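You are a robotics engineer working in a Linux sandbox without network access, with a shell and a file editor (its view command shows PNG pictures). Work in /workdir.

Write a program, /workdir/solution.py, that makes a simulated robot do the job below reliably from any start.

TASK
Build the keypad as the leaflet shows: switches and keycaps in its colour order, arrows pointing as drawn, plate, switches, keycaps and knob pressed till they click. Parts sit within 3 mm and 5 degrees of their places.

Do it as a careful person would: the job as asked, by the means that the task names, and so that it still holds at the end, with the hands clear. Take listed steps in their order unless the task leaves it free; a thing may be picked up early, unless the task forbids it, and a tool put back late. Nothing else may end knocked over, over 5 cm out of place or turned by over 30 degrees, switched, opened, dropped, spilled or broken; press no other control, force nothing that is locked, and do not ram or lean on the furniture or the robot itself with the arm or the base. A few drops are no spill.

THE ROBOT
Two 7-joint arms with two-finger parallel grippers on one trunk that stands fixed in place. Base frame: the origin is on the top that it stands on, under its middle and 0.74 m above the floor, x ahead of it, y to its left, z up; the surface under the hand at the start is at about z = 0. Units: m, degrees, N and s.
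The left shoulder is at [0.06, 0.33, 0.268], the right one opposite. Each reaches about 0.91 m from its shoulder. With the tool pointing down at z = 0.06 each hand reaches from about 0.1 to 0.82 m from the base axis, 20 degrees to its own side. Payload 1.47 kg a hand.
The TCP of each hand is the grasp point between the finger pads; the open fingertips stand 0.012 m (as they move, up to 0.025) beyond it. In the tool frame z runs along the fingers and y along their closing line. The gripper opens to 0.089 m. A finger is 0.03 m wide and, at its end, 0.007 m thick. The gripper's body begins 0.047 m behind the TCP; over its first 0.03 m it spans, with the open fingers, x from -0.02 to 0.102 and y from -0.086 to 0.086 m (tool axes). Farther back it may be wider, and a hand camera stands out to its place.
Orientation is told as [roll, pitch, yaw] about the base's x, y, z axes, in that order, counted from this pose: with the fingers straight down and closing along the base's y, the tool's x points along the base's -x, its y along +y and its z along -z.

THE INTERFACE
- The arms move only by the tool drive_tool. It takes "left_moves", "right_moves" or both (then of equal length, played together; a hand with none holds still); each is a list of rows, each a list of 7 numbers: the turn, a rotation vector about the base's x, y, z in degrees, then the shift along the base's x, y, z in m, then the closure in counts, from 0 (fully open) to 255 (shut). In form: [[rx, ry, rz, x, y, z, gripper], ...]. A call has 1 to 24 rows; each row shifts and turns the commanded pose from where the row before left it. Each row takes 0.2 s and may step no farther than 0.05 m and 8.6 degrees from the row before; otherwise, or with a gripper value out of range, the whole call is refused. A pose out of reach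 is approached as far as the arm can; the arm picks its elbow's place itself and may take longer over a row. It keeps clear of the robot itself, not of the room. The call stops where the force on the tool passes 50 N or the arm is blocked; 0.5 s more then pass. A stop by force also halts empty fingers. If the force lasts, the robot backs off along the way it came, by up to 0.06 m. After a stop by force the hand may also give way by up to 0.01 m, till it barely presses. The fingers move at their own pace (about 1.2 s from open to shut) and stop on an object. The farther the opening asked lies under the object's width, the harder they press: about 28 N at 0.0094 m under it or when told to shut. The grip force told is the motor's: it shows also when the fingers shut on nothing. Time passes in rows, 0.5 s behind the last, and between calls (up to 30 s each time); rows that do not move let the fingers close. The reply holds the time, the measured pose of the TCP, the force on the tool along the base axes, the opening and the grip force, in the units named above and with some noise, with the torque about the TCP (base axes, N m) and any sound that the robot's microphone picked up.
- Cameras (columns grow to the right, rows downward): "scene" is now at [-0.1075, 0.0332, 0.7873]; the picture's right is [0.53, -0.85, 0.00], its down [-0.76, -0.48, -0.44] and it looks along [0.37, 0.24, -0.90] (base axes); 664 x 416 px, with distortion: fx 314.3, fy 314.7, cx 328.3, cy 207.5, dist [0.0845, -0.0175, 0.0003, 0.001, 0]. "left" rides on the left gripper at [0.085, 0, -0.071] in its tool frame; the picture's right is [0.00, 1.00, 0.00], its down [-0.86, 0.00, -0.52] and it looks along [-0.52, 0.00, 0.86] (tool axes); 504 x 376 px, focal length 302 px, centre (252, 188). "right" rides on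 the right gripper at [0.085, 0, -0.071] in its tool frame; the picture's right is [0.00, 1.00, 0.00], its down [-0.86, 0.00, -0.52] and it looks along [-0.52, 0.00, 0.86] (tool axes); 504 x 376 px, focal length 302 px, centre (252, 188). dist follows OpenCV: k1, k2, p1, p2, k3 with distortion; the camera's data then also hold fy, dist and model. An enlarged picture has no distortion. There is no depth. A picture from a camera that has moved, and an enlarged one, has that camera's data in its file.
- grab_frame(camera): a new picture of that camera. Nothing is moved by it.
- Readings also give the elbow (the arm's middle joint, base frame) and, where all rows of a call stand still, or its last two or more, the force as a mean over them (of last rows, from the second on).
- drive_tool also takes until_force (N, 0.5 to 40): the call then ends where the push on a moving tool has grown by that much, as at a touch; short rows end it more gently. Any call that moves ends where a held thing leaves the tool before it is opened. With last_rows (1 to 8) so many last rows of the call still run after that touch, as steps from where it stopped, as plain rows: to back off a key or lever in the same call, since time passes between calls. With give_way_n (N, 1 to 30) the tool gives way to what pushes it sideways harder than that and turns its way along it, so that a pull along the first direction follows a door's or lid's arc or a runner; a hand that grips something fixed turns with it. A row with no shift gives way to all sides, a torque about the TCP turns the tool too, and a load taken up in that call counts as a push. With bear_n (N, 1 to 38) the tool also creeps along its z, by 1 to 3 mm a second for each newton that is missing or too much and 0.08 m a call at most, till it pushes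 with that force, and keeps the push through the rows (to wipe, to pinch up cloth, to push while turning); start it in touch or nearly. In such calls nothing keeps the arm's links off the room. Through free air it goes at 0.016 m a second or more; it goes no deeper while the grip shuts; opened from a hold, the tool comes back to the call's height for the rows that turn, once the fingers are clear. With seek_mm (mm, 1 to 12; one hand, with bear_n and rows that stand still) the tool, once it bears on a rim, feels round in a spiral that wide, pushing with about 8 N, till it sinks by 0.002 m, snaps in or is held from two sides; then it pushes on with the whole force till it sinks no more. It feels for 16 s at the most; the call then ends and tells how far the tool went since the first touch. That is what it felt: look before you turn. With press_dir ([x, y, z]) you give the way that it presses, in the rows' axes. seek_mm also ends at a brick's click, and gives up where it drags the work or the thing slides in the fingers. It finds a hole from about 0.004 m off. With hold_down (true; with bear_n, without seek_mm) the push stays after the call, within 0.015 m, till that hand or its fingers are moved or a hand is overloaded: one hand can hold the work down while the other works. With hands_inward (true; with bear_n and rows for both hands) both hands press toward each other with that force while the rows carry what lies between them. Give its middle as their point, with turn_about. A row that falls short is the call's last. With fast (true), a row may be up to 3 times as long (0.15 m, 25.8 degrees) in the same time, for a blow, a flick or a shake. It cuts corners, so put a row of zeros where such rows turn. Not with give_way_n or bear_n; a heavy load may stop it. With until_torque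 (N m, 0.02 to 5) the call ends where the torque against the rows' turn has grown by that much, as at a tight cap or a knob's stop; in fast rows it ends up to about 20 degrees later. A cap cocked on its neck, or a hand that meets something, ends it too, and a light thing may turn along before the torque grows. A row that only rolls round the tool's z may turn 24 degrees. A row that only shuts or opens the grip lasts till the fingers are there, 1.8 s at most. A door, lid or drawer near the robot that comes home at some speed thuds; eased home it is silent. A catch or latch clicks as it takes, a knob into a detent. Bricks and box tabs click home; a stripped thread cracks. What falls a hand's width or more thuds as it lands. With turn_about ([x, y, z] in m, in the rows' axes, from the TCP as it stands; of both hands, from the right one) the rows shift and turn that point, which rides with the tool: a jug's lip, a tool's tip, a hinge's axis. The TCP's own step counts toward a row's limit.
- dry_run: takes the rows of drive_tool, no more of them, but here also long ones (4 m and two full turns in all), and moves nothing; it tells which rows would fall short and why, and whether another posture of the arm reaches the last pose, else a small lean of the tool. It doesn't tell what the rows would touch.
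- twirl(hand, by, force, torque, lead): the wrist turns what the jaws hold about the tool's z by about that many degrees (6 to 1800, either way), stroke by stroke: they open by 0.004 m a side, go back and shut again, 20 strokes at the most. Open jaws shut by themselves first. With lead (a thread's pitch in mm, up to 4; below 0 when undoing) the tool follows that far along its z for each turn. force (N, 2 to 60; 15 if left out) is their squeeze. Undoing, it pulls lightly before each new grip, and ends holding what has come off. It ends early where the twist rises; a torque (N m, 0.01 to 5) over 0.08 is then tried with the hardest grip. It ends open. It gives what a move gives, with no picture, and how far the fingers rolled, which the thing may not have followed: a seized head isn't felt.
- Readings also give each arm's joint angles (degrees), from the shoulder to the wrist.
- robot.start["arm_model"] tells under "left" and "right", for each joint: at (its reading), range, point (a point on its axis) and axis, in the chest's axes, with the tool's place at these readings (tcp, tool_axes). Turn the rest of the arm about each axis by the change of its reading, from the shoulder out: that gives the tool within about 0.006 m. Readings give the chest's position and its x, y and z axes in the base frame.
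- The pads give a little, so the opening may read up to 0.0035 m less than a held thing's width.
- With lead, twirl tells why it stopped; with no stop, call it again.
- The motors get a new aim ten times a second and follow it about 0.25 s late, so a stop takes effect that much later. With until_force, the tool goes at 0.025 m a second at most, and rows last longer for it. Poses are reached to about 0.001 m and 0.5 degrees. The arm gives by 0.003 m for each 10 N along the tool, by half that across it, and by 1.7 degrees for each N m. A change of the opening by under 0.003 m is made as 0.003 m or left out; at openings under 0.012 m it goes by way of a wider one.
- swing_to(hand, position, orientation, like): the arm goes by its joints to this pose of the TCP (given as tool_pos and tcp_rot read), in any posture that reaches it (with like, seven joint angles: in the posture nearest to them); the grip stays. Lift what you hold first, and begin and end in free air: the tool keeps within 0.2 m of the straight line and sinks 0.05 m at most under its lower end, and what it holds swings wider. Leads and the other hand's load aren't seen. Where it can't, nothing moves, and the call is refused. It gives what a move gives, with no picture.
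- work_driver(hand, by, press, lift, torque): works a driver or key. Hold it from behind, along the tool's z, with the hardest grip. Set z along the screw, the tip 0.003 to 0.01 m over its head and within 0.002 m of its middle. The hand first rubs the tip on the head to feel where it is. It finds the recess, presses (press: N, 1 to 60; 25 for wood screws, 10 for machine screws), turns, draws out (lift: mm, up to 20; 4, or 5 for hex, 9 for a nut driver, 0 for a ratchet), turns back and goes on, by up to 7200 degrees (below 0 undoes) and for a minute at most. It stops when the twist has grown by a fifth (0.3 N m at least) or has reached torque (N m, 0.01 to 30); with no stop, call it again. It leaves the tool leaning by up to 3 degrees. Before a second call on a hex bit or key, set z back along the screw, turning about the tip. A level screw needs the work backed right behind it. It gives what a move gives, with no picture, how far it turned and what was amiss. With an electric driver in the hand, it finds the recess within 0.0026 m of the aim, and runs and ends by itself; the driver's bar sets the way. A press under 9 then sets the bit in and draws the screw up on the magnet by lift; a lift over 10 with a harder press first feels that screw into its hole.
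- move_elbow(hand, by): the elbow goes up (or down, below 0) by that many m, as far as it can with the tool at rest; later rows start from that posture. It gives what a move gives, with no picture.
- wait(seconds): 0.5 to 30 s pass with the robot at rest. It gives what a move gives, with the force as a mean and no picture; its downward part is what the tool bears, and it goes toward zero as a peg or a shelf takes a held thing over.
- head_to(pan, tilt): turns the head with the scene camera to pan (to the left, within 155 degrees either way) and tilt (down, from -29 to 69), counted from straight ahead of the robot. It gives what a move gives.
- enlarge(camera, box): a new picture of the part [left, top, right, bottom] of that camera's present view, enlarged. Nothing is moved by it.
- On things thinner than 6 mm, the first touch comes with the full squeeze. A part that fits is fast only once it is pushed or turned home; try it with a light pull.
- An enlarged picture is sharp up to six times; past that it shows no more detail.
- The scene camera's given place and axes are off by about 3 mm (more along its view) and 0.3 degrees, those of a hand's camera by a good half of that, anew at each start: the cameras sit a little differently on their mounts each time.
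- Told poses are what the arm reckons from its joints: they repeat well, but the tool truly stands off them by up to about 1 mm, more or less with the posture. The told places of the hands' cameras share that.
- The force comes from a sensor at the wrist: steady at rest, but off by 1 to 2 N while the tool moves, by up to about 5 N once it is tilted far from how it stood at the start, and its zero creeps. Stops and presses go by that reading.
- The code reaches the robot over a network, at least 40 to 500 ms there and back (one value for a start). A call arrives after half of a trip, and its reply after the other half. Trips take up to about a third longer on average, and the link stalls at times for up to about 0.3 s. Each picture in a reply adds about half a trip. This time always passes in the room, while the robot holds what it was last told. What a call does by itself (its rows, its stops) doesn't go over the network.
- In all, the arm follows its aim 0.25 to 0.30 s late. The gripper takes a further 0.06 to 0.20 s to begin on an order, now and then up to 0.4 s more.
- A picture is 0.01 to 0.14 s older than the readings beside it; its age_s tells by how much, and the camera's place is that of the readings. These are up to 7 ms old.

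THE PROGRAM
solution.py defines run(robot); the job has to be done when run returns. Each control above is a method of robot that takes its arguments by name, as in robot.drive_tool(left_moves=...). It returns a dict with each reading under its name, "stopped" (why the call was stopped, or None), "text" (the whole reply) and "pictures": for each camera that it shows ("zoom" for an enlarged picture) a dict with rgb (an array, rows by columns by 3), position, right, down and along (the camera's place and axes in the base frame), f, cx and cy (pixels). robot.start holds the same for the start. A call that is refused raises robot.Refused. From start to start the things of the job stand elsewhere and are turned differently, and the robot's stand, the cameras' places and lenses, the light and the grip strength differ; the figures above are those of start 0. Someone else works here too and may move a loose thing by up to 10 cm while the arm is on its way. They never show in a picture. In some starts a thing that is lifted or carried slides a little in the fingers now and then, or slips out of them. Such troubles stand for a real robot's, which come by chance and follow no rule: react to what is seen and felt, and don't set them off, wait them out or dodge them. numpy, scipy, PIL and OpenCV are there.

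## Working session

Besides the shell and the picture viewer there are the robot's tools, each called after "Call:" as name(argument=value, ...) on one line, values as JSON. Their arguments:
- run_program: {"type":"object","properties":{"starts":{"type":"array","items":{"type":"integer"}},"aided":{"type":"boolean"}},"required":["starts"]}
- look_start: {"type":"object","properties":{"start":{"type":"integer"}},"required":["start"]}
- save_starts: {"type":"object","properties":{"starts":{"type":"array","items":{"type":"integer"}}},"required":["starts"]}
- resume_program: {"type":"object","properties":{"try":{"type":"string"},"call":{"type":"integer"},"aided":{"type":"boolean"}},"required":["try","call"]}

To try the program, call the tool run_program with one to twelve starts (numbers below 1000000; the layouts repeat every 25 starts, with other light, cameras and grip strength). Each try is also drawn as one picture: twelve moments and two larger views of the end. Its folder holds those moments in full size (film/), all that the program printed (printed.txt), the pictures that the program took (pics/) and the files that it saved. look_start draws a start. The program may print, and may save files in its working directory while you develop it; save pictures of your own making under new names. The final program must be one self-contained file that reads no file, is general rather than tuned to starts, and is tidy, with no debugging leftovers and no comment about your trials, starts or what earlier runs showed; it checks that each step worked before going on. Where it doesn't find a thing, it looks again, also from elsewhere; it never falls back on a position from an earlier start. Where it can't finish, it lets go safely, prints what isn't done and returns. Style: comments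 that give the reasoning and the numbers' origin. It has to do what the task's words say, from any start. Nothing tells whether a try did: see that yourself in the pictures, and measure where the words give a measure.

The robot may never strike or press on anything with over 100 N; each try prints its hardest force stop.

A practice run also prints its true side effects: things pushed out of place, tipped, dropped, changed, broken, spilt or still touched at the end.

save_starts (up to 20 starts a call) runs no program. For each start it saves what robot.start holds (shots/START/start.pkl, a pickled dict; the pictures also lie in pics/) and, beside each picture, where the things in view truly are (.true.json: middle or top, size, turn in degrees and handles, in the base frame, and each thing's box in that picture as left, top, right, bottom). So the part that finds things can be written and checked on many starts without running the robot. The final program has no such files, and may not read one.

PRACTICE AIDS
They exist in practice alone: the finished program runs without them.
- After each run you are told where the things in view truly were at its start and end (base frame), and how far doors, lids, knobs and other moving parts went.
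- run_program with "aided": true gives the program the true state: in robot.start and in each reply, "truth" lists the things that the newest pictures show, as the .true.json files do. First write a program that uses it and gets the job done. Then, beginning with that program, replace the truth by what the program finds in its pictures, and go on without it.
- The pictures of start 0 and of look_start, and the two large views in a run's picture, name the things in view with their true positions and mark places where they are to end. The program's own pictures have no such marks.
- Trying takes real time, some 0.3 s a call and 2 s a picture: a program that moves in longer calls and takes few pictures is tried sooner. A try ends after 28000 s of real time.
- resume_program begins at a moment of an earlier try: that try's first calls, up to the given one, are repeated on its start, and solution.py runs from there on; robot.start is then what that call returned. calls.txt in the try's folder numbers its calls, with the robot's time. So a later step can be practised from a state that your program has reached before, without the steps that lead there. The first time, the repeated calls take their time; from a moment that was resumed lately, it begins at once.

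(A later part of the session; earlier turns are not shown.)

```bash
cd /workdir && cat src/e_hand.py src/f_sight.py
```

```text
# ---------------------------------------------------------------------------
# One arm with its gripper and camera
# ---------------------------------------------------------------------------

DOWN = np.diag([-1.0, 1.0, -1.0])  # the tool's axes at roll = pitch = yaw = 0
FULL_OPENING = 0.0888
PICTURE = np.array([504, 376])
WRIST = pose((0, 0, -0.247))  # where the last joints meet, in the tool frame


def tool_pose(x, y, z, yaw, lean=0.0):
    """A tool that points down; a positive lean tips it about the closing line so that the camera's side rises."""
    return pose((x, y, z), turn((0, 0, yaw)) @ turn((0, lean, 0)) @ DOWN)


def raised(T, height):
    return pose((0, 0, height)) @ T


def tip_reach(opening):
    """How far the fingertips stand beyond the TCP: they swing on links 55 mm long, from 12 mm open to 24 mm shut."""
    return math.sqrt(0.055 ** 2 - (0.0355 - (FULL_OPENING - opening) / 2) ** 2) - 0.030


def finger_marks():
    """Edges of the fully open fingers in the tool frame (mm), with the side on which the brighter table lies."""
    shape = Shape()
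    for hand in (1, -1):
        for a, b, side in (((-10, 44.4, 11), (10, 44.4, 11), 1), ((15, 52.14, -4), (15, 52.14, 7), -1),
                           ((14.95, 46.6, 11.2), (14.95, 50.6, 11.2), 1), ((-14.28, 44.4, -8), (-14.28, 44.4, 5), 1)):
            shape.line(np.multiply(a, (MM, hand * MM, MM)), np.multiply(b, (MM, hand * MM, MM)), 1, side * hand)
    return shape


def row_between(A, B):
    return np.r_[rotation_between(A, B), B[:3, 3] - A[:3, 3]]


def stepped(T, row):
    return pose(T[:3, 3] + row[3:], turn(row[:3]) @ T[:3, :3])


class Hand:
    """T is the measured pose of the tool, aim the commanded one, which rows are counted from."""

    def __init__(self, robot, name):
        self.robot, self.name = robot, name
        self.base = np.array(robot.start["arm_model"][name]["point"][0][:2])
        self.counts = 0
        self.snaps = 0
        self.read(robot.start)
        self.aim = self.T
        picture = robot.start["pictures"][name]
        self.focal = float(picture["f"])
        self.mount = self.told_mount = inverse(self.T) @ camera_pose(picture)

    def read(self, reply):
        angles = reply[self.name + "_tcp_rot"]
        self.T = pose(reply[self.name + "_tool_pos"], Rotation.from_euler("xyz", angles, True).as_matrix() @ DOWN)
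        self.opening = reply[self.name + "_opening"]
        self.joints = reply[self.name + "_joint angles"]
        self.force = np.array(reply[self.name + "_wrist_force"])
        self.snaps += len(re.findall("snap|click", reply.get("heard") or ""))

    def drive(self, rows, loaded=False, **options):
        """Play rows and tell whether all were reached; loaded says that the arm is meant to be bent by a push."""
        for first in range(0, len(rows), 24):
            chunk = rows[first:first + 24]
            moves = [[*map(float, row), self.counts] for row in chunk]
            reply = self.robot.drive_tool(**{self.name + "_moves": moves}, **options)
            self.read(reply)
            if reply["stopped"] or any("out of reach" in key for key in reply):
                self.aim = self.T
                return False
            for row in chunk:
                self.aim = stepped(self.aim, row)
            if not loaded:
                # Each stop scatters by 0.3 mm about the aim, so the aim is known best as a running mean.
                error = row_between(self.aim, self.T)
                astray = np.linalg.norm(error[3:]) > 2 * MM or np.linalg.norm(error[:3]) > 1.5
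                self.aim = self.T if astray else stepped(self.aim, 0.3 * error)
        return True

    def move(self, *poses, step=0.012, **options):
        """Go through poses on straight lines, in rows of at most step metres and 8 degrees; tell whether it got there."""
        for _ in range(3):
            rows = []
            for A, B in zip((self.aim, *poses), poses):
                row = row_between(A, B)
                count = max(1, math.ceil(np.linalg.norm(row[:3]) / 8), math.ceil(np.linalg.norm(row[3:]) / step))
                rows += [row / count] * count
            if not self.drive(rows, **options):
                return False
            if is_near(self.aim, poses[-1], 1.5, 1.5):
                return True
            # Next to a joint's end the arm can stay behind without saying so.
            poses = poses[-1:]
        return False

    def lower(self, T, force):
        """Go slowly to T; True if something was touched on the way."""
        return not self.move(T, step=2.5 * MM, until_force=force)

    def wiggle(self, degrees):
        """Bear lightly on what is held and turn it to and fro, so that its chamfer draws it in."""
        self.drive([np.r_[0, 0, sign * degrees, 0, 0, 0] for sign in (1, -1, -1, 1) * 2], bear_n=9)
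        self.aim = self.T

    def seek(self):
        """Bear lightly on a rim and feel round for the hole; tell whether the tool sank."""
        height = self.T[2, 3]
        self.drive([np.zeros(6)] * 2, bear_n=8, seek_mm=3)
        self.aim = self.T
        return self.T[2, 3] < height - 0.7 * MM

    def rise(self, height):
        return self.move(raised(self.aim, height))

    def set_opening(self, opening):
        self.counts = round(255 * (1 - opening / FULL_OPENING))

    def grip(self, opening):
        self.set_opening(opening)
        self.drive([np.zeros(6)])

    def can_follow(self, poses):
        """Ask the robot whether the arm gets through these poses without meeting a joint's end or itself."""
        if len(poses) > 24:
            poses = [poses[round(i)] for i in np.linspace(0, len(poses) - 3, 22)] + poses[-2:]
        moves = [[*map(float, row_between(A, B)), self.counts] for A, B in zip((self.aim, *poses), poses)]
        try:
            reply = self.robot.dry_run(**{self.name + "_moves": moves})
        except self.robot.Refused:
            return False
        return not any("would fall short" in key for key in reply)

    def polar(self, T):
        """Radius, bearing and height of tool poses about the arm's own axis, and the tool's yaw less that bearing."""
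        x, y = T[..., 0, 3] - self.base[0], T[..., 1, 3] - self.base[1]
        bearing = np.degrees(np.arctan2(y, x))
        yaw = np.degrees(np.arctan2(-T[..., 1, 0] - T[..., 0, 1], T[..., 1, 1] - T[..., 0, 0]))
        return np.stack([np.hypot(x, y), bearing, T[..., 2, 3], (yaw - bearing) % 360], -1)

    def arc(self, A, B):
        """Poses from A to B round the arm's own axis, so that the last joint never passes its end."""
        ends = self.polar(np.array([A, B]))
        tilts = [rotation_between(pose(rotation=DOWN), flat(0, 0, 0, -e[1] - e[3]) @ T) for e, T in zip(ends, (A, B))]
        radius, bearing, height, twist = ends[1] - ends[0]
        length = np.linalg.norm([radius, math.radians(bearing) * ends[:, 0].max(), height])
        angle = np.linalg.norm([bearing + twist, *(tilts[1] - tilts[0])])
        count = math.ceil(max(length / 0.03, angle / 7.5, abs(twist) / 12, 1e-3))
        poses = []
        for share in np.arange(1, count + 1) / count:
            radius, bearing, height, twist = ends[0] + share * (ends[1] - ends[0])
            place = flat(*self.base, height, bearing) @ flat(radius, 0, 0, twist)
            poses.append(place @ pose(rotation=turn(tilts[0] + share * (tilts[1] - tilts[0])) @ DOWN))
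        return poses

    def reaches(self, poses):
        """A quick first test: the last joint is 22 degrees or more from its end, and the wrist within the arm's range."""
        wrist = self.polar(poses @ WRIST)
        twists = np.abs(np.stack([wrist[..., 3], self.polar(poses)[..., 3]]) - 180).max(0)
        return (twists < 158) & (wrist[..., 0] > 0.183) & (wrist[..., 0] < 0.68)

    def upright_elbow(self):
        """The elbow drifts sideways over many moves and uses up the last joint's range; put it back on top."""
        _, bearing, _, twist = self.polar(self.T @ WRIST)
        like = [-bearing, self.joints[1], 0, self.joints[3], 0, self.joints[5], twist - 180]
        angles = Rotation.from_matrix(self.T[:3, :3] @ DOWN).as_euler("xyz", True)
        try:
            self.read(self.robot.swing_to(hand=self.name, position=self.T[:3, 3].tolist(), orientation=angles.tolist(),
                                          like=[float(angle) for angle in like]))
        except self.robot.Refused:
            return
        self.aim = self.T

    def fingers(self, T, opening):
        """The fingers as solids with a margin, for telling what they hide."""
        tip, gap = tip_reach(opening) / MM + 0.5, opening / MM / 2
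        solids = []
        for side in (1, -1):
            solids.append(Solid(rect(30, 13, tip - 45, 0, side * (gap + 6.5)), rect(30, 8, tip, 0, side * (gap + 4))))
            solids.append(Solid(rect(24, 40, tip - 75, 0, side * (gap + 23)), rect(24, 16, tip - 28, 0, side * (gap + 11))))
        return [(solid.moved(T), 0.3 * MM) for solid in solids]

    def picture(self, box=None):
        if box is None:
            picture = self.robot.grab_frame(camera=self.name)["pictures"][self.name]
        else:
            picture = self.robot.enlarge(camera=self.name, box=[round(float(v)) for v in box])["pictures"]["zoom"]
        # The picture tells the pose to more places than the readings do.
        self.T = camera_pose(picture) @ inverse(self.told_mount)
        view = View(picture, self.T @ self.mount)
        view.blockers = self.fingers(self.T, self.opening)
        return view

    def pixels(self, T, points):
        """Where points would lie in the plain picture with the tool at T."""
        d = apply(inverse(T @ self.mount), points)
        return d[..., :2] / np.maximum(d[..., 2:], 1e-3) * self.focal + PICTURE / 2

    def look(self, points, margin=1.3):
        """A picture enlarged round the points, by six times at most."""
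        pixels = np.clip(self.pixels(self.T, points), 0, PICTURE)
        low, high = pixels.min(0), pixels.max(0)
        half = PICTURE / 2 * np.clip(np.max((high - low) / PICTURE) * margin, 1 / 6, 1)
        middle = np.clip((low + high) / 2, half, PICTURE - half)
        return self.picture((*(middle - half), *(middle + half)))

    def calibrate(self):
        """Find how the camera sits on its mount from the open fingers; returns how well they were seen."""
        view = self.picture((72, 110, 432, 376))
        view.blockers = []
        seen, quality = fit(view, finger_marks(), self.T, (4, 4, 4, 0.02, 0.02, 0.02), (14, 10, 6, 4, 3))
        self.mount = inverse(seen) @ self.T @ self.mount
        return quality


# ---------------------------------------------------------------------------
# Finding things by colour on a grid over the table, and telling them by shape
# ---------------------------------------------------------------------------

CELL = 1.5 * MM
GRID = np.stack(np.meshgrid(np.arange(-0.06, 0.66, CELL), np.arange(-0.3, 0.64, CELL), indexing="ij"), -1)
TABLE = np.array([1.13, 1.0, 0.79])  # the table top's colour when the plate and the holders are neutral grey

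# Ranges of hue, chroma and brightness (the table has 1). Glare adds white, which changes neither hue nor chroma.
COLOURS = {
    "table": ((20, 60), (0.13, 0.48), (0.45, 1.7)),
    "grey": (None, (-1, 0.13), (0.65, 9)),
    "white": (None, (-1, 0.15), (1.2, 9)),
    "slate": ((-180, -110), (0.02, 0.27), (0.1, 0.75)),
    "board": ((128, 182), (0.09, 9), (0, 9)),
    "red": ((-14, 9), (0.25, 9), (0, 9)),
    "blue": ((-152, -120), (0.23, 9), (0, 9)),
    "brown": ((7, 29), (0.06, 0.42), (0.1, 0.72)),
    "yellow": ((38, 60), (0.45, 9), (0, 9)),
    "green": ((90, 150), (0.09, 9), (0, 9)),
    "orange": ((9, 30), (0.4, 9), (0, 9)),
    "purple": ((-117, -60), (0.08, 9), (0, 9)),
    "teal": ((162, 198), (0.13, 9), (0, 9)),
    "label": ((5, 30), (0.5, 9), (0, 9)),
    "gold": ((32, 60), (0.43, 9), (0, 9)),
}


def likeness(rgb, colour):
    """From 0 to 1: how well white-balanced pixels match one of the colours."""
    if colour == "not table":
        return 1 - likeness(rgb, "table")
    a, b = rgb[..., 0] - (rgb[..., 1] + rgb[..., 2]) / 2, 0.866 * (rgb[..., 1] - rgb[..., 2])
    hues, chromas, brightnesses = COLOURS[colour]
    tests = [(np.hypot(a, b), chromas, 0.06), (rgb.mean(-1), brightnesses, 0.15)]
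    if hues:
        tests.append((np.mean(hues) + wrap(np.degrees(np.arctan2(b, a)) - np.mean(hues)), hues, 8))
    return np.prod([np.clip(np.minimum(v - low, high - v) / soft + 0.5, 0, 1) for v, (low, high), soft in tests], 0)


def cell_of(points):
    index = np.rint((np.asarray(points)[..., :2] - GRID[0, 0]) / CELL).astype(int)
    return tuple(np.moveaxis(np.clip(index, 0, np.array(GRID.shape[:2]) - 1), -1, 0))


def disc(radius):
    return cv2.getStructuringElement(cv2.MORPH_ELLIPSE, (2 * round(radius / CELL) + 1,) * 2)


def patches(mask, width):
    """What is left of a mask where a square of that width fits into it."""
    return ndimage.maximum_filter(ndimage.minimum_filter(mask, round(width / CELL) | 1), round(width / CELL) | 1)


class Overview:
    """Several views from above, white-balanced on the table top and redrawn on the grid."""

    def __init__(self, views):
        self.views, self.balance = views, []
        middle = (np.abs(GRID - (0.26, 0.15)) < (0.14, 0.25)).all(-1)
        for view in views:
            rgb, seen = view.colours(np.dstack([GRID, np.zeros(GRID.shape[:2])]))
            warmth = (rgb[..., 0] - rgb[..., 2]) / (rgb.sum(-1) + 3)
            table = rgb[seen & middle & (warmth > 0.03) & (warmth < 0.2)]
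            self.balance.append(np.float32(TABLE / np.median(table if len(table) else rgb[seen], 0)))
        self.gains = np.median(self.balance, 0)
        self.top = self.layers(np.zeros(GRID.shape[:2]))
        self.seen = np.any([seen for _, seen in self.top], 0)
        self.bare = self.best("table") > 0.5
        self.leaflets = self.find_leaflets()

    def layers(self, heights):
        """For each view: the colours at those heights over the grid, and which cells it shows."""
        drawn = [view.colours(np.dstack([GRID, heights])) for view in self.views]
        return [(rgb * gains, seen) for (rgb, seen), gains in zip(drawn, self.balance)]

    def best(self, colour):
        """A cell has a colour if any view shows it so: in the others something may stand in the way."""
        return np.max([likeness(rgb, colour) * seen for rgb, seen in self.top], 0)

    def find_leaflets(self):
        """Heights of the leaflets, which stand at the back and lean away by 30 degrees from a long straight foot."""
        foot = np.zeros(GRID.shape[:2], bool)
        for rgb, seen in self.top:
            # Paper has half as much blue again as the table top, in any light.
            blue = np.where(seen, ndimage.uniform_filter(rgb[..., 2], 3), np.nan)
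            foot |= (np.roll(blue, -4, 0) > np.maximum(0.7, 1.25 * np.roll(blue, 4, 0))) & np.roll(self.bare, 4, 0)
        foot &= np.abs(GRID[..., 0] - 0.47) < 0.11
        heights = np.zeros(GRID.shape[:2], np.float32)
        for _ in range(2):
            row = ndimage.uniform_filter1d(foot.sum(1).astype(float), 7).argmax()
            along = ndimage.maximum_filter1d(patches(foot[row - 3:row + 4].any(0), 0.012), 15)
            along = patches(along, 0.05)
            edge = GRID[foot & along & (np.abs(GRID[..., 0] - GRID[row, 0, 0]) < 0.018)]
            if len(edge) < 100:
                break
            near = np.ones(len(edge), bool)
            for width in (0.012, 0.008, 0.007):
                line = np.polyfit(edge[near, 1], edge[near, 0], 1)
                near = np.abs(edge[:, 0] - np.polyval(line, edge[:, 1])) < width
            # The lower edge stands a little off the table, so the paper seems to begin up to 4 mm too far back.
            behind = GRID[..., 0] - np.polyval(line, GRID[..., 1]) + 4 * MM
            heights = np.maximum(heights, np.clip(behind * math.tan(math.radians(60)), 0, 0.27) * along)
            # The next job's leaflet stands to the right of this one.
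            foot[:, max(0, along.argmax() - 20):] = False
        return heights

    def candidates(self, part, colour, layers, count):
        """Places and yaws where a patch of the part's size has that colour and the surroundings have not."""
        like = np.sum([likeness(rgb, colour) * seen for rgb, seen in layers], 0)
        like = np.float32(like / np.maximum(np.sum([seen for _, seen in layers], 0), 1) * (self.leaflets < 0.02))
        reach = round((np.hypot(*part.size[:2]) / 2 + 0.008) / CELL)
        offsets = np.stack(np.meshgrid(*[np.arange(-reach, reach + 1) * CELL] * 2, indexing="ij"), -1)
        yaws = np.arange(0, 180, 180 if part.small else 6)
        scores = []
        for yaw in yaws:
            outside = np.max(np.abs(offsets @ turn((0, 0, yaw))[:2, :2]) - part.size[:2] / 2, -1)
            inner, outer = outside < -MM, (outside > 3 * MM) & (outside < 8 * MM)
            scores.append(cv2.filter2D(like, -1, inner / inner.sum() - outer / outer.sum()))
        score, found = np.max(scores, 0), []
        while len(found) < count and score.max() > 0.12:
            cell = np.unravel_index(score.argmax(), score.shape)
            found.append(flat(*GRID[cell], 0, yaws[np.argmax([s[cell] for s in scores])]))
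            score[np.linalg.norm(GRID - GRID[cell], axis=-1) < part.size[1]] = 0
        return found


def search(view, shape, guesses, firm, prior=None):
    """The best fit that starts from one of the guesses; all are tried roughly on a coarse picture first."""
    def merit(found):
        # Most things lie flat, and a tilt gives the fit more freedom to cling to the wrong edges.
        return found[1] - 0.002 * min(tilt_of(found[0]), 25)

    coarse = view.reduced(max(1, round(view.scale(guesses[0][:3, 3]) * MM / 3.2)))
    fits = sorted((fit(coarse, shape, T, firm, (12, 8, 5), prior) for T in guesses), key=merit)
    fits = [fit(coarse, shape, T, firm, (6, 4, 3), prior)[0] for T, _ in fits[-8 - len(fits) // 25:]]
    return max((fit(view, shape, T, firm, (6, 4, 3), prior) for T in fits), key=merit)


def shifted(T, distance):
    """T, and T moved sideways in six directions."""
    return [T] + [pose(distance * turn((0, 0, angle))[0]) @ T for angle in range(0, 360, 60)]


def turned(part, T, rotation):
    """Pose T after a turn (rotation vector in the part's own axes) about the part's middle."""
    return T @ pose(part.middle, turn(rotation)) @ pose(-part.middle)


def slid(view, part, T, direction, distance):
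    """Pose T moved along the line of sight, which the picture tells least well, by distance in that direction."""
    sight = apply(T, part.middle) - view.eye
    return pose(sight * distance / (sight @ direction)) @ T


def colour_around(view, part, gains, middle, radius):
    """Points on a level disc, and how well each shows the part's colour."""
    offsets = np.stack(np.meshgrid(*[np.linspace(-radius, radius, 25)] * 2, 0), -1)[:, :, 0]
    rgb, seen = view.colours(middle + offsets)
    seen &= np.linalg.norm(offsets, axis=-1) < radius
    return (middle + offsets)[seen], likeness(rgb[seen] * gains, part.colour)


def centred(view, part, gains, middle):
    """The middle of the patch of a small part's colour that is next to the given point."""
    for _ in range(5):
        points, like = colour_around(view, part, gains, middle, 0.75 * part.size[0])
        if like.sum() > 10:
            middle = like @ points / like.sum()
    return middle


def has_colour(view, part, gains, T):
    """Whether a good share of what a small part would cover at T has its colour."""
    _, like = colour_around(view, part, gains, apply(T, part.middle), 0.45 * part.size[0])
    return len(like) > 0 and like.mean() > 0.25


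def recognise(view, part, place, last=None):
    """The pose and the quality of the part's best fit with its middle near place, however it lies; last is a hint."""
    def at(places, tilts, azimuths, spins):
        return [T @ pose(rotation=turn(tilt * turn((0, 0, azimuth))[0]) @ turn((0, 0, azimuth + spin))) @ pose(-part.middle)
                for T, tilt, azimuth, spin in product(places, tilts, azimuths, spins)]

    # Each stage is tried if the fit so far is under its first number, and wins if it is better by the second.
    if part.small:
        spins = range(0, min(part.symmetry, 90), 15)
        stages = [(0.88, 0, at(shifted(place, 2.5 * MM), [0], [0], spins), (10, 10, 2, 1.5, 1.5, 20)),
                  (0.85, 0.03, at([place], [20], range(0, 360, 45), spins), (10, 10, 2.5, 8, 8, 20)),
                  (0.8, 0.05, at([place], (45, 70, 97, 122, 148, 175), range(0, 360, 20), spins[::3]), (4, 4, 4, 15, 15, 15))]
    else:
        spins = range(0, part.symmetry, 180)
        stages = [(0.75, 0, at(shifted(place, 2.5 * MM) + shifted(place, 6 * MM)[1:], [0], [0], spins), (10, 10, 6, 1.5, 1.5, 20)),
                  (0.85, 0.03, at([place], (8, 20), (0, 180), spins) + at([place], (8, 20), (90, 270), np.subtract(spins, 90)),
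                   (10, 10, 6, 8, 8, 20))]
    found = (place, 0.0) if last is None else search(view, part.shape, shifted(last, 2.5 * MM), (8, 8, 3, 5, 5, 8))
    for enough, margin, guesses, firm in stages:
        if found[1] < enough:
            other = search(view, part.shape, guesses, firm)
            found = other if other[1] >= found[1] + margin else found
    # The outline doesn't tell where a keycap's arrow points, nor which way up the knob is: the arrow and the bore do.
    rotations = {"cap": [(0, 0, yaw) for yaw in range(0, 360, 90)], "knob": [(0, 0, 0), (180, 0, 0)]}.get(part.kind)
    if rotations:
        fits = [fit(view, part.shape, turned(part, found[0], rotation), (3, 3, 2, 3, 3, 3), (8, 5, 3, 3)) for rotation in rotations]
        found = max(fits, key=lambda other: other[1] - 0.03 * other[0][2, 2])
    return found
```

```bash
cd /workdir && cat src/g_room.py; sed -n 1,300p src/h_job.py
```

```text
# ---------------------------------------------------------------------------
# Room for the hand: a map of heights, and the ways to take hold of a part
# ---------------------------------------------------------------------------

HOLDER_TOP = 6 * MM
PLATE_TOP = 21 * MM
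TIP_POINTS = 48  # so many of the hand's points come first, and lie on the fingertips


def stamp(heights, shape, T):
    """Raise the map to the top of each of the shape's solids."""
    for solid in shape.solids:
        corners = apply(T, solid.corners)
        cover = np.zeros(heights.shape, np.uint8)
        cv2.fillConvexPoly(cover, cv2.convexHull(np.int32(np.stack(cell_of(corners)[::-1], 1))), 1)
        np.maximum(heights, corners[:, 2].max(), out=heights, where=cover > 0)


def fixed_heights(overview, parts, base):
    """Heights of the holders, on which parts may lie, and of all that is no part of the kit."""
    near = np.zeros(GRID.shape[:2], np.float32)
    for part in parts:
        stamp(near, part.shape, part.T)
    near = cv2.dilate(near, disc(0.009)) > 0
    grey = overview.best("grey") > 0.5
    # What is broad and isn't the table top is a holder. Anything else, like the tray, is at most 3 cm high.
    covered = ~overview.bare & overview.seen
    holders = np.float32(HOLDER_TOP * patches(covered & (grey | ~near | ~patches(~grey & covered, 0.04)), 0.04))
    heights = holders.copy()
    heights[patches(covered & ~grey & ~near, 0.014)] = 0.03
    # The arm's flange, the margin that the robot keeps from it, the arm's column, and the foot of the camera mast.
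    for centre, radius, top in ((base, 0.063, 0.009), (base, 0.059, 0.02), (base, 0.048, 0.2), ((0, 0), 0.055, 0.2)):
        heights[np.linalg.norm(GRID - centre, axis=-1) < radius] = top
    return holders, np.maximum(heights, overview.leaflets).astype(np.float32)


def hand_points(closed, opened):
    """Points on the hand in the tool frame, with the fingers anywhere between two openings."""
    tip, points = tip_reach(closed) / MM, []
    for back in (0, 7, 14, 21, 28, 35, 45, 55):
        outer = opened / MM / 2 + np.interp(back, (0, 20, 35, 55), (8, 11, 20, 42))
        across = np.linspace(closed / MM / 2, outer, 4) if back == 0 else (outer,) if back < 30 else (outer, outer - 12, 0)
        points += [(x, side * y, tip - back) for x in np.linspace(-15, 15, 6) for y in across for side in (1, -1)]
    points += [(x, y, z) for x in (60, 85, 106) for y in (-26, 0, 26) for z in (-44, -110)]
    return np.vstack([np.array(points) * MM] + [ring(100, z, sides=12) for z in (-70, -140, -220, -300)])


def part_points(part):
    """Points on the underside of a part."""
    x, y = (np.linspace(-size / 2, size / 2, round(size / 0.008) + 1) for size in part.size[:2])
    return np.stack(np.meshgrid(x, y, [0.0]), -1).reshape(-1, 3)


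class Obstacles:
    """The fixed things and some parts, widened by a narrow and by a wide margin."""

    def __init__(self, fixed, parts):
        self.heights = fixed.copy()
        for part in parts:
            stamp(self.heights, part.shape, part.T)
        self.widened = {wide: cv2.dilate(self.heights, disc(4.5 * MM if wide else 1.5 * MM)) for wide in (False, True)}

    def clear(self, poses, points, wide=False):
        """For each pose: whether all points stay a millimetre above everything."""
        placed = points @ np.swapaxes(poses[..., :3, :3], -1, -2) + poses[..., None, :3, 3]
        return np.all(placed[..., 2] > self.widened[wide][cell_of(placed)] + MM, -1)


# width: between the gripped faces. seat: height of its underside in the built keypad. entry: the height at which it
# first meets the keypad on its way down. fine: (x, height) of the fingertips with which it can be built in; the
# fingers are 30 wide and the keys 19 apart, so they stand off toward the end of the row that is still empty.
# faces: (x, width, length, lower and upper end) of where it can be held for merely moving it. All in mm.
Kind = namedtuple("Kind", "width seat entry fine faces")
KINDS = {
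    "case": Kind(50, 0, 0, (), [(x, 50, 28, 1.2, 15) for x in (0, -25, 25, -48, 48)]),
    "board": Kind(9, 11.7, 15, ((32, 5),), ((40, 9, 0, 3.5, 10), (40, 6, 0, 10, 19))),
    "plate": Kind(50, 16, 32, [(x, z) for z in (-1.5, 1.3) for x in (0, -20, 20)], [(x, 50, 28, 0, 5) for x in (0, -25, 25)]),
    "switch": Kind(14.5, 16, 21, ((5, 6.3), (5, 7.3)), ((0, 14.5, 13, 1.2, 11.6),)),
    "cap": Kind(18.2, 27.6, 31.2, ((6.5, 1.3), (6.5, 4)), ((0, 18.2, 15, 0, 11.2),)),
    "knob": Kind(20, 23, 32, ((0, 3), (0, 7.3), (7, 3), (7, 7.3)), ((0, 20, 0, 0, 15),)),
}
LEANS = (-29, 45)  # with the fingertips on the table: beyond these the camera or the wrist comes down on things

# tool: its pose in the part's frame. askew: how far the closing fingers will turn the part. width and opening in m.
Grasp = namedtuple("Grasp", "tool askew width opening fine cost")


def seat_of(part):
    return pose((part.x * MM, 0, KINDS[part.kind].seat * MM))


def assembly(parts):
    """The shape of the case with these parts in it. The plate covers the board and most of the case."""
    covered = any(part.kind == "plate" for part in parts)
    shape = Shape().add(case_shape(), np.eye(4), 0.2 if covered else 1)
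    for part in parts:
        shape.add(part.shape, seat_of(part), {"board": 0 if covered else 0.5, "plate": 1}.get(part.kind, 0.5))
    return shape


def gripping(x, height, yaw, width):
    """The pose in a part's frame of the upright tool with its fingertips at that x and height (mm)."""
    return tool_pose(x * MM, 0, height * MM + tip_reach(width * MM), yaw)


def opening_for(part, width, askew=0):
    """Leaves 4 mm on each side of a small part and 5.5 mm on a long one, whose ends are known less well."""
    return round(width * (math.cos(math.radians(askew)) + abs(math.sin(math.radians(askew)))) + (8 if part.small else 11)) * MM


def fine_grasps(part):
    """Upright grasps that close across the row, with the camera at either end."""
    kind = KINDS[part.kind]
    return [Grasp(gripping(x, height, yaw, kind.width), 0, kind.width * MM, opening_for(part, kind.width), True, 0.7 * rank)
            for rank, (x, height) in enumerate(kind.fine) for yaw in (0, 180)]


def rough_grasps(part):
    """All grasps that hold the part, as it lies, well enough to carry it and to set it down more upright."""
    grasps = []
    for x, width, length, low, high in KINDS[part.kind].faces:
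        middle = np.array([x, 0, (low + high) / 2])
        face = np.stack(np.meshgrid(np.linspace(-0.5, 0.5, 5) * length, [0], np.linspace(-0.45, 0.45, 10) * (high - low)), -1).reshape(-1, 3)
        askews = (0, -15, 15, -28, 28, -41, 41) if part.small and length else (0,)
        for yaw in range(0, 360, 15 if not length else 90 if part.small else 180):
            up = part.T[2, :3] @ turn((0, 0, yaw))
            if abs(up[1]) > 0.55:
                continue
            for slant in (0, -10, 10, -19, 19, -27, 27, 36, 45):
                lean = wrap(math.degrees(math.atan2(up[0], up[2])) + slant)
                if abs(lean) > 30 and not part.small:
                    continue
                axes = tool_pose(0, 0, 0, 0, lean)[:3, :3]
                # Set down, the part is still tilted by what the hand can't make up.
                rest = np.clip(lean, *LEANS)
                resting = tool_pose(0, 0, 0, 0, rest)[:3, :3] @ axes.T
                foot = (face @ resting.T)[:, 2].min() - 1.2
                for offset, depth in product((0, -3, 3, -6, 6, -10, 10, -14, 14), np.arange(-6, 9, 1.2)):
                    tips = axes @ (offset, 0, depth)
                    corners = tips + np.outer((-15, 15), axes[:, 0])
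                    # The pads are 28 wide and end 1.5 mm before the tips. The board's wider parts begin below each face.
                    local = (face - tips) @ axes
                    share = np.mean((np.abs(local[:, 0]) < 14) & (local[:, 2] < -1.5))
                    if share < 0.22 or (part.kind == "board" and corners[:, 2].min() < (low - high) / 2 + 0.6):
                        continue
                    fall = max(0, foot - (corners @ resting.T)[:, 2].min())
                    cost = 6 + 1 / share + abs(slant) / 15 + abs(offset) / 15 + abs(x) / 30 * bool(length)
                    cost += abs(lean - rest) / 4 + fall / 2
                    tool = pose(middle * MM, turn((0, 0, yaw))) @ pose(tips * MM, axes) @ pose((0, 0, -tip_reach(width * MM)))
                    grasps += [Grasp(tool, askew, width * MM, opening_for(part, width, askew), False, cost + abs(askew) / 9)
                               for askew in askews]
    return grasps


def stances(part, T, grasp):
    """The poses that the part at T may be said to have in the grasp: turned by its symmetry, or by the closing fingers."""
    if grasp.fine:
        return [T @ flat(0, 0, 0, yaw) for yaw in range(0, 360, part.symmetry)]
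    middle = apply(T, part.middle)
    return [flat(*middle, grasp.askew) @ pose(-middle) @ T]


# ---------------------------------------------------------------------------
# The job
# ---------------------------------------------------------------------------

# Where the camera looks straight down from 0.4 m (x, y, yaw of the tool). The first three cover the work place.
LOOKOUTS = ((0.31, 0.37, -90), (0.31, 0.28, 90), (0.30, 0.03, 90))
MORE_LOOKOUTS = ((0.18, 0.10, 120), (0.25, -0.10, 0), (0.24, 0.50, -110), (0.40, 0.45, 180))
HOVER = 0.045  # clears every loose part, and what slips out of the fingers doesn't fall far
BACK = pose((0, 0, -HOVER))
ATTEMPTS = 14


class Setback(Exception):
    """A step didn't work out; the job goes on from what is then seen."""


class Builder:
    """Builds the keypad with the left hand. The case stands for the keypad, and its shape grows with each step."""

    def __init__(self, robot):
        self.hand = Hand(robot, "left")
        self.parts = kit()
        self.keypad = self.parts[0]
        self.built = []
        self.oriented = False
        self.unheard = []  # a part for each press that gave no click
        self.held = None  # (part, grasp, the part's pose in the tool frame)
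        self.hold = 0.0  # the opening at which it is held
        self.holders = np.zeros(GRID.shape[:2], np.float32)
        self.fixed = self.holders + 0.03
        self.gains = None

    # -- moving ---------------------------------------------------------------

    def lying(self):
        """The things that lie on the table, as far as they have been found."""
        held = self.held and self.held[0]
        return [part for part in self.parts if part.T is not None and part is not held and part not in self.built]

    def obstacles(self, *ignored):
        return Obstacles(self.fixed, [part for part in self.lying() if part not in ignored])

    def route(self, goal, then=(), lifts=(0, 0.05, 0.14)):
        """Poses that lead clear of everything to goal, from where the arm can go on to the poses in then."""
        hand, start, obstacles = self.hand, self.hand.aim, self.obstacles()
        points = hand_points(hand.opening, max(hand.opening, 0.03))
        if self.held:
            points = np.vstack([points, apply(self.held[2], part_points(self.held[0]))])
        asked = 0
        for lift, radius in product(lifts, (None, 0.3, 0.23)):
            level = max(start[2, 3], goal[2, 3]) + lift
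            ends = [raised(T, level - T[2, 3]) for T in (start, goal)] if lift else [start, goal]
            # At a middling radius the upright hand turns freely, clear of both its own base and the leaflet.
            vias = [flat(*hand.base, z, bearing) @ tool_pose(radius, 0, 0, twist)
                    for _, bearing, z, twist in hand.polar(np.array(ends))] if radius else []
            stops = [start, ends[0], *vias, ends[1], goal]
            poses = [T for A, B in zip(stops, stops[1:]) if A is not B for T in hand.arc(A, B)]
            between = np.array(poses[1:-1]).reshape(-1, 4, 4)
            if obstacles.clear(between, points, True).all() and hand.reaches(between[1:]).all():
                if hand.can_follow(poses + list(then)):
                    return poses
                asked += 1
                if asked == 3:
                    break
        return None

    def follow(self, poses, **options):
        if not self.hand.move(*poses, **options):
            raise Setback("the arm was stopped on its way")

    def go(self, goals, then=lambda goal: ()):
        """Go to the first of the goals that can be reached, on a low way if there is one."""
        for lifts, choice in zip(((0, 0.05), (0.14,)), tee(goals)):
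            for goal in choice:
                poses = self.route(goal, then(goal), lifts)
                if poses:
                    self.follow(poses, step=0.04)
                    return goal
        raise Setback("the arm finds no way")

    def straighten_arm(self):
        """Reset the arm's posture in free air if it has drifted far."""
        hand = self.hand
        if abs(hand.joints[2]) > 45 and not self.held:
            _, bearing, _, twist = hand.polar(hand.aim)
            self.go([flat(*hand.base, 0.17, bearing) @ tool_pose(0.25, 0, 0, np.clip(twist, 60, 300))])
            hand.upright_elbow()

    def viewpoints(self, point, distance, yaws, leans=(0,)):
        """Free tool poses from which the camera looks at the point."""
        poses = np.array([tool_pose(0, 0, 0, yaw, lean) for lean in leans for yaw in yaws])
        cameras = poses @ self.hand.mount
        poses[:, :3, 3] = point - distance * cameras[:, :3, 2] - cameras[:, :3, 3]
        return poses[self.hand.reaches(poses) & self.obstacles().clear(poses, hand_points(0, FULL_OPENING), True)]

    # -- looking --------------------------------------------------------------

    def past_load(self, view, margin=1.5 * MM):
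        """Note in a view what the held part hides."""
        if self.held:
            view.blockers += [(solid.moved(self.hand.T @ self.held[2]), margin) for solid in self.held[0].shape.solids]
        return view

    def survey(self, wanted):
        """Look over the table from above; if one of the wanted parts is still missing, look from more places."""
        hand, before = self.hand, self.keypad.T
        sought = [part for part in self.parts if part not in self.built and not (self.held and part is self.held[0])]
        stands, views = [], []
        for lookouts in (LOOKOUTS, MORE_LOOKOUTS):
            for x, y, yaw in lookouts:
                poses = self.viewpoints(np.array([x, y, 0]), 0.4, (yaw,), (31,))
                if not any(map(self.route, poses)):
                    continue
                stands.append(self.go(poses))
                if self.gains is None and hand.opening > 0.088:
                    hand.calibrate()
                views.append(self.past_load(hand.picture()))
            if not views:
                raise Setback("the hand gets to no place to look from")
            overview = Overview(views)
            if self.gains is None:
                self.gains = overview.gains
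                self.holders, self.fixed = fixed_heights(overview, [], hand.base)
            self.identify(sought, overview, stands)
            if not self.held:
                self.holders, self.fixed = fixed_heights(overview, self.lying(), hand.base)
            if all(part.T is not None for part in wanted):
                break
        # Only the plate's holes tell the keypad's ends apart from above.
        if len(self.built) < 2 and (before is None or not is_near(before, self.keypad.T, 8, 8)):
            self.oriented = False
        for part in wanted:
            if part.T is None:
                raise Setback(f"the {part.name} is nowhere to be seen")

    def identify(self, parts, overview, stands):
        """Go through the candidates of each part that isn't where it was, and enlarge them from where they are seen best."""
        # A part that fell may lie on the keypad, and then shows at another place in each view.
        grounds = [self.holders, self.holders.copy()]
        if self.keypad.T is not None:
            stamp(grounds[1], Shape().add(case_shape(), np.eye(4)), self.keypad.T)
            grounds[1][grounds[1] > 0.01] = PLATE_TOP if len(self.built) > 1 else CASE_TOP * MM
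        layers = [overview.layers(ground + 7 * MM) for ground in grounds]
        candidates, best = {}, {}
        for part in parts:
            level = part is not self.keypad
            lists = [overview.candidates(part, colour, layers[level], 4 if part.small else 3)
                     for colour in ([part.colour] if part.small else [part.colour, "not table"])]
            places = [raised(T, grounds[level][cell_of(T[:3, 3])] + part.middle[2])
                      for T in chain(*zip_longest(*lists[::-1 if self.built else 1])) if T is not None]
            if part.T is None or not any(np.linalg.norm((apply(part.T, part.middle) - T[:3, 3])[:2]) < 0.008 and
                                         (part.small or abs(wrap(yaw_of(T) - yaw_of(part.T), 180)) < 8) for T in places):
                candidates[part] = places
        while candidates := {part: places for part, places in candidates.items() if places}:
            jobs = []
            for part, places in candidates.items():
                outline = apply(places[0], rect(*(part.size[:2] / MM + 8), 0))
                sight = [view.colours(outline[None])[1].sum() - np.linalg.norm((view.eye - places[0][:3, 3])[:2])
                         for view in overview.views]
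                jobs.append((np.argmax(sight), part, places.pop(0), outline))
            for index, part, place, outline in sorted(jobs, key=lambda job: -job[0]):
                if part.small and any(other.small and other is not part and not candidates.get(other) and
                                      np.linalg.norm((apply(other.T, other.middle) - place[:3, 3])[:2]) < 0.007 for other in self.lying()):
                    continue
                if not is_near(self.hand.aim, stands[index], 20, 5):
                    self.go([stands[index]])
                view = self.past_load(self.hand.look(outline, 1.1))
                best[part] = max(best.get(part, 0), self.examine(part, view, place, None, 3 * MM, best.get(part, 0)))
                # A middling fit may be a stripe or a shadow of that colour, so the other candidates get their turn.
                if best[part] > 0.76:
                    candidates[part] = []

    def examine(self, part, view, place, last, doubt, rival=0):
        """Take the part's best fit near place as its pose if it beats the rival's quality; returns its own, else 0."""
        if part.small:
            place = pose(centred(view, part, self.gains, place[:3, 3]))
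            if not has_colour(view, part, self.gains, place @ pose(-part.middle)):
                return 0
        T, quality = recognise(view, part, place, last)
        return quality if quality > rival and self.accept(part, view, T, quality, doubt) else 0

    def accept(self, part, view, T, quality, doubt):
        """Check a fit, and rest it on what it lies on if its height is off by no more than doubt."""
        if quality < (0.6 if part.small else 0.68) or (part.small and not has_colour(view, part, self.gains, T)):
            return False
        if tilt_of(T) < (4 if part.small else 2) and T[2, 2] > 0:
            T = flat(*apply(T, part.middle), yaw_of(T)) @ pose(-part.middle)
        lowest = min(T[2, 3], apply(T, part.shape.corners())[:, 2].min())
        error = min((ground - lowest for ground in (0, HOLDER_TOP, PLATE_TOP)), key=abs)
        part.T = slid(view, part, T, (0, 0, 1), error) if abs(error) < doubt else T
        return True

    def refine(self, part):
        """Look closely at a part from where the hand is; False if it isn't about where it was."""
        view = self.past_load(self.hand.look(apply(part.T, part.shape.corners()), 2 if part.small else 1.15))
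        if part is not self.keypad or tilt_of(part.T) > 0.1:
            return self.examine(part, view, flat(*apply(part.T, part.middle), yaw_of(part.T)), part.T, 1.7 * MM)
        # The keypad stands level. Its row fits nearly as well one key further on, so that is tried as well.
        guesses = shifted(part.T, 2.5 * MM) + [part.T @ pose((x * MM, 0, 0)) for x in (-19, -6, 6, 19)]
        # Past the plate in the hand too little of it is seen to tell its yaw anew.
        yaw = 0.1 if self.held and self.held[0].kind == "plate" else 8
        return self.accept(part, view, *search(view, part.shape, guesses, (8, 8, 0.3, 0.1, 0.1, yaw)), 1.7 * MM)

    def relocate(self, part):
        if not self.refine(part):
            part.T = None
            raise Setback(f"the {part.name} has moved")

    def look_in_hand(self, view):
        """Measure how the held part sits between the fingers; False if it can't be made out."""
        part, grasp, inside = self.held
        tool, nominal = self.hand.T, inverse(grasp.tool)
        guesses = [tool @ pose((x * MM, 0, z * MM)) @ inside for x, z in ((0, 0), (-2, 0), (2, 0), (0, 2), (0, -2), (0, 4), (0, 6))]
        # The pads set the yaw of a small square part more exactly than the picture does.
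        yaw = 0.05 if part.kind in ("switch", "cap") and abs(self.hand.opening - grasp.width) < 1.5 * MM else 4
        expected = tool @ inside @ flat(0, 0, 0, -yaw_of(grasp.tool @ inside) if yaw < 1 and grasp.fine else 0)
        T, quality = search(view, part.shape, guesses, (3, 3, 2, 3, 3, yaw), expected)
        if quality < 0.55:
            return False
        # The picture tells the direction to the part well, but its distance only to 0.7 mm. That is weighed against
        # where it was gripped: to 0.45 mm across the pads and, since parts slide downward, to 1.2 mm along them.
        sight = apply(T, part.middle) - view.eye
        sight /= np.linalg.norm(sight)
        spread = np.array([0.45, 1, 1.2])
        offset = (apply(inverse(tool) @ T, part.middle) - apply(nominal, part.middle)) / spread
        along = sight @ tool[:3, :3] / spread
        T = pose(-sight * np.clip(offset @ along / (along @ along + 0.7 ** -2), -2.5 * MM, 2.5 * MM)) @ T
        self.held = part, grasp, inverse(tool) @ T
        return True

    # -- taking and putting down ----------------------------------------------

    def seat(self, part, keypad=None):
        return (self.keypad.T if keypad is None else keypad) @ seat_of(part)

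    def remaining(self):
        return [part for part in self.parts[1:] if part not in self.built]

    def usable(self, part, keypad, obstacles=None):
        """The fine grasps with which the hand can put the part into a keypad at that pose."""
        obstacles = obstacles or self.obstacles(part, self.keypad)
        goals = [(grasp, self.seat(part, keypad) @ grasp.tool) for grasp in fine_grasps(part)]
        return [grasp for grasp, goal in goals if self.hand.reaches(goal) and self.hand.polar(goal)[0] > 0.195
                and obstacles.clear(goal, hand_points(grasp.width, grasp.opening), True)]

    def grasps(self, part, T, grasps, obstacles):
        """Of the grasps, those that have room with the part at T, best first, each with the part's pose in it."""
        hand, groups, found = self.hand, {}, []
        for grasp in grasps:
            groups.setdefault((grasp.width, grasp.opening, grasp.askew, grasp.fine), []).append(grasp)
        for key, group in groups.items():
            pairs = list(product(group, stances(part, T, group[0])))
            goals, points = np.array([U @ grasp.tool for grasp, U in pairs]), hand_points(*key[:2])
            free = np.flatnonzero(hand.reaches(goals) & (goals[:, 2, 2] < -0.69))
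            free = free[obstacles.clear(goals[free], points[:TIP_POINTS])]
            free = free[obstacles.clear(goals[free], points)]
            goals = goals[free]
            radius, _, _, twist = hand.polar(goals @ WRIST).T
            costs = 2.5 * ~obstacles.clear(goals, points, True) + np.clip(0.21 - radius, 0, 1) * 150
            costs += np.clip(np.abs(twist - 180) - 130, 0, 90) / 15
            # Of grasps that are equally good, the one that the hand is nearest to.
            costs += np.abs(twist - hand.polar(hand.aim @ WRIST)[3]) / 200 + np.linalg.norm(goals[:, :2, 3] - hand.aim[:2, 3], axis=1) * 20
            found += [(cost + pairs[i][0].cost, *pairs[i]) for cost, i in zip(costs, free)]
        # One grasp for each attitude of the hand is enough: if the arm can't do it, it can't do the others.
        best = {}
        for _, grasp, U in sorted(found, key=lambda entry: entry[0]):
            best.setdefault(tuple(np.rint(1000 * (U @ grasp.tool)[:3, :2].ravel())), (grasp, U))
        return list(best.values())

    def choose(self, part, fine):
        """The best grasp that the arm can get to, with the part's pose in it and the way there; None if there is none."""
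        obstacles = self.obstacles(part)
        for grasps in (lambda: fine, lambda: rough_grasps(part)):
            for grasp, T in self.grasps(part, part.T, grasps(), obstacles)[:10]:
                poses = self.route(T @ grasp.tool @ BACK, [T @ grasp.tool])
                if poses:
                    return grasp, T, poses
        return None

    def reach_for(self, part, fine):
        """Hover over the part with open fingers, after a close look; returns the grasp and the part's pose in it."""
        hand = self.hand
        for looks in range(3):
            choice = self.choose(part, fine)
            if choice:
                grasp, T, poses = choice
                arrived = looks > 1 or (looks and is_near(hand.aim, poses[-1], 12, 10))
                hand.set_opening(grasp.opening)
                self.follow(poses, step=0.04)
                if arrived:
                    return grasp, T
                hand.grip(grasp.opening)
            elif looks:
                return None, None
            else:
                self.go(self.viewpoints(part.T[:3, 3], 0.2, range(0, 360, 30), (0, -20, 25))[:12])
            self.relocate(part)
            for other in self.neighbours(part, 0.025):
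```

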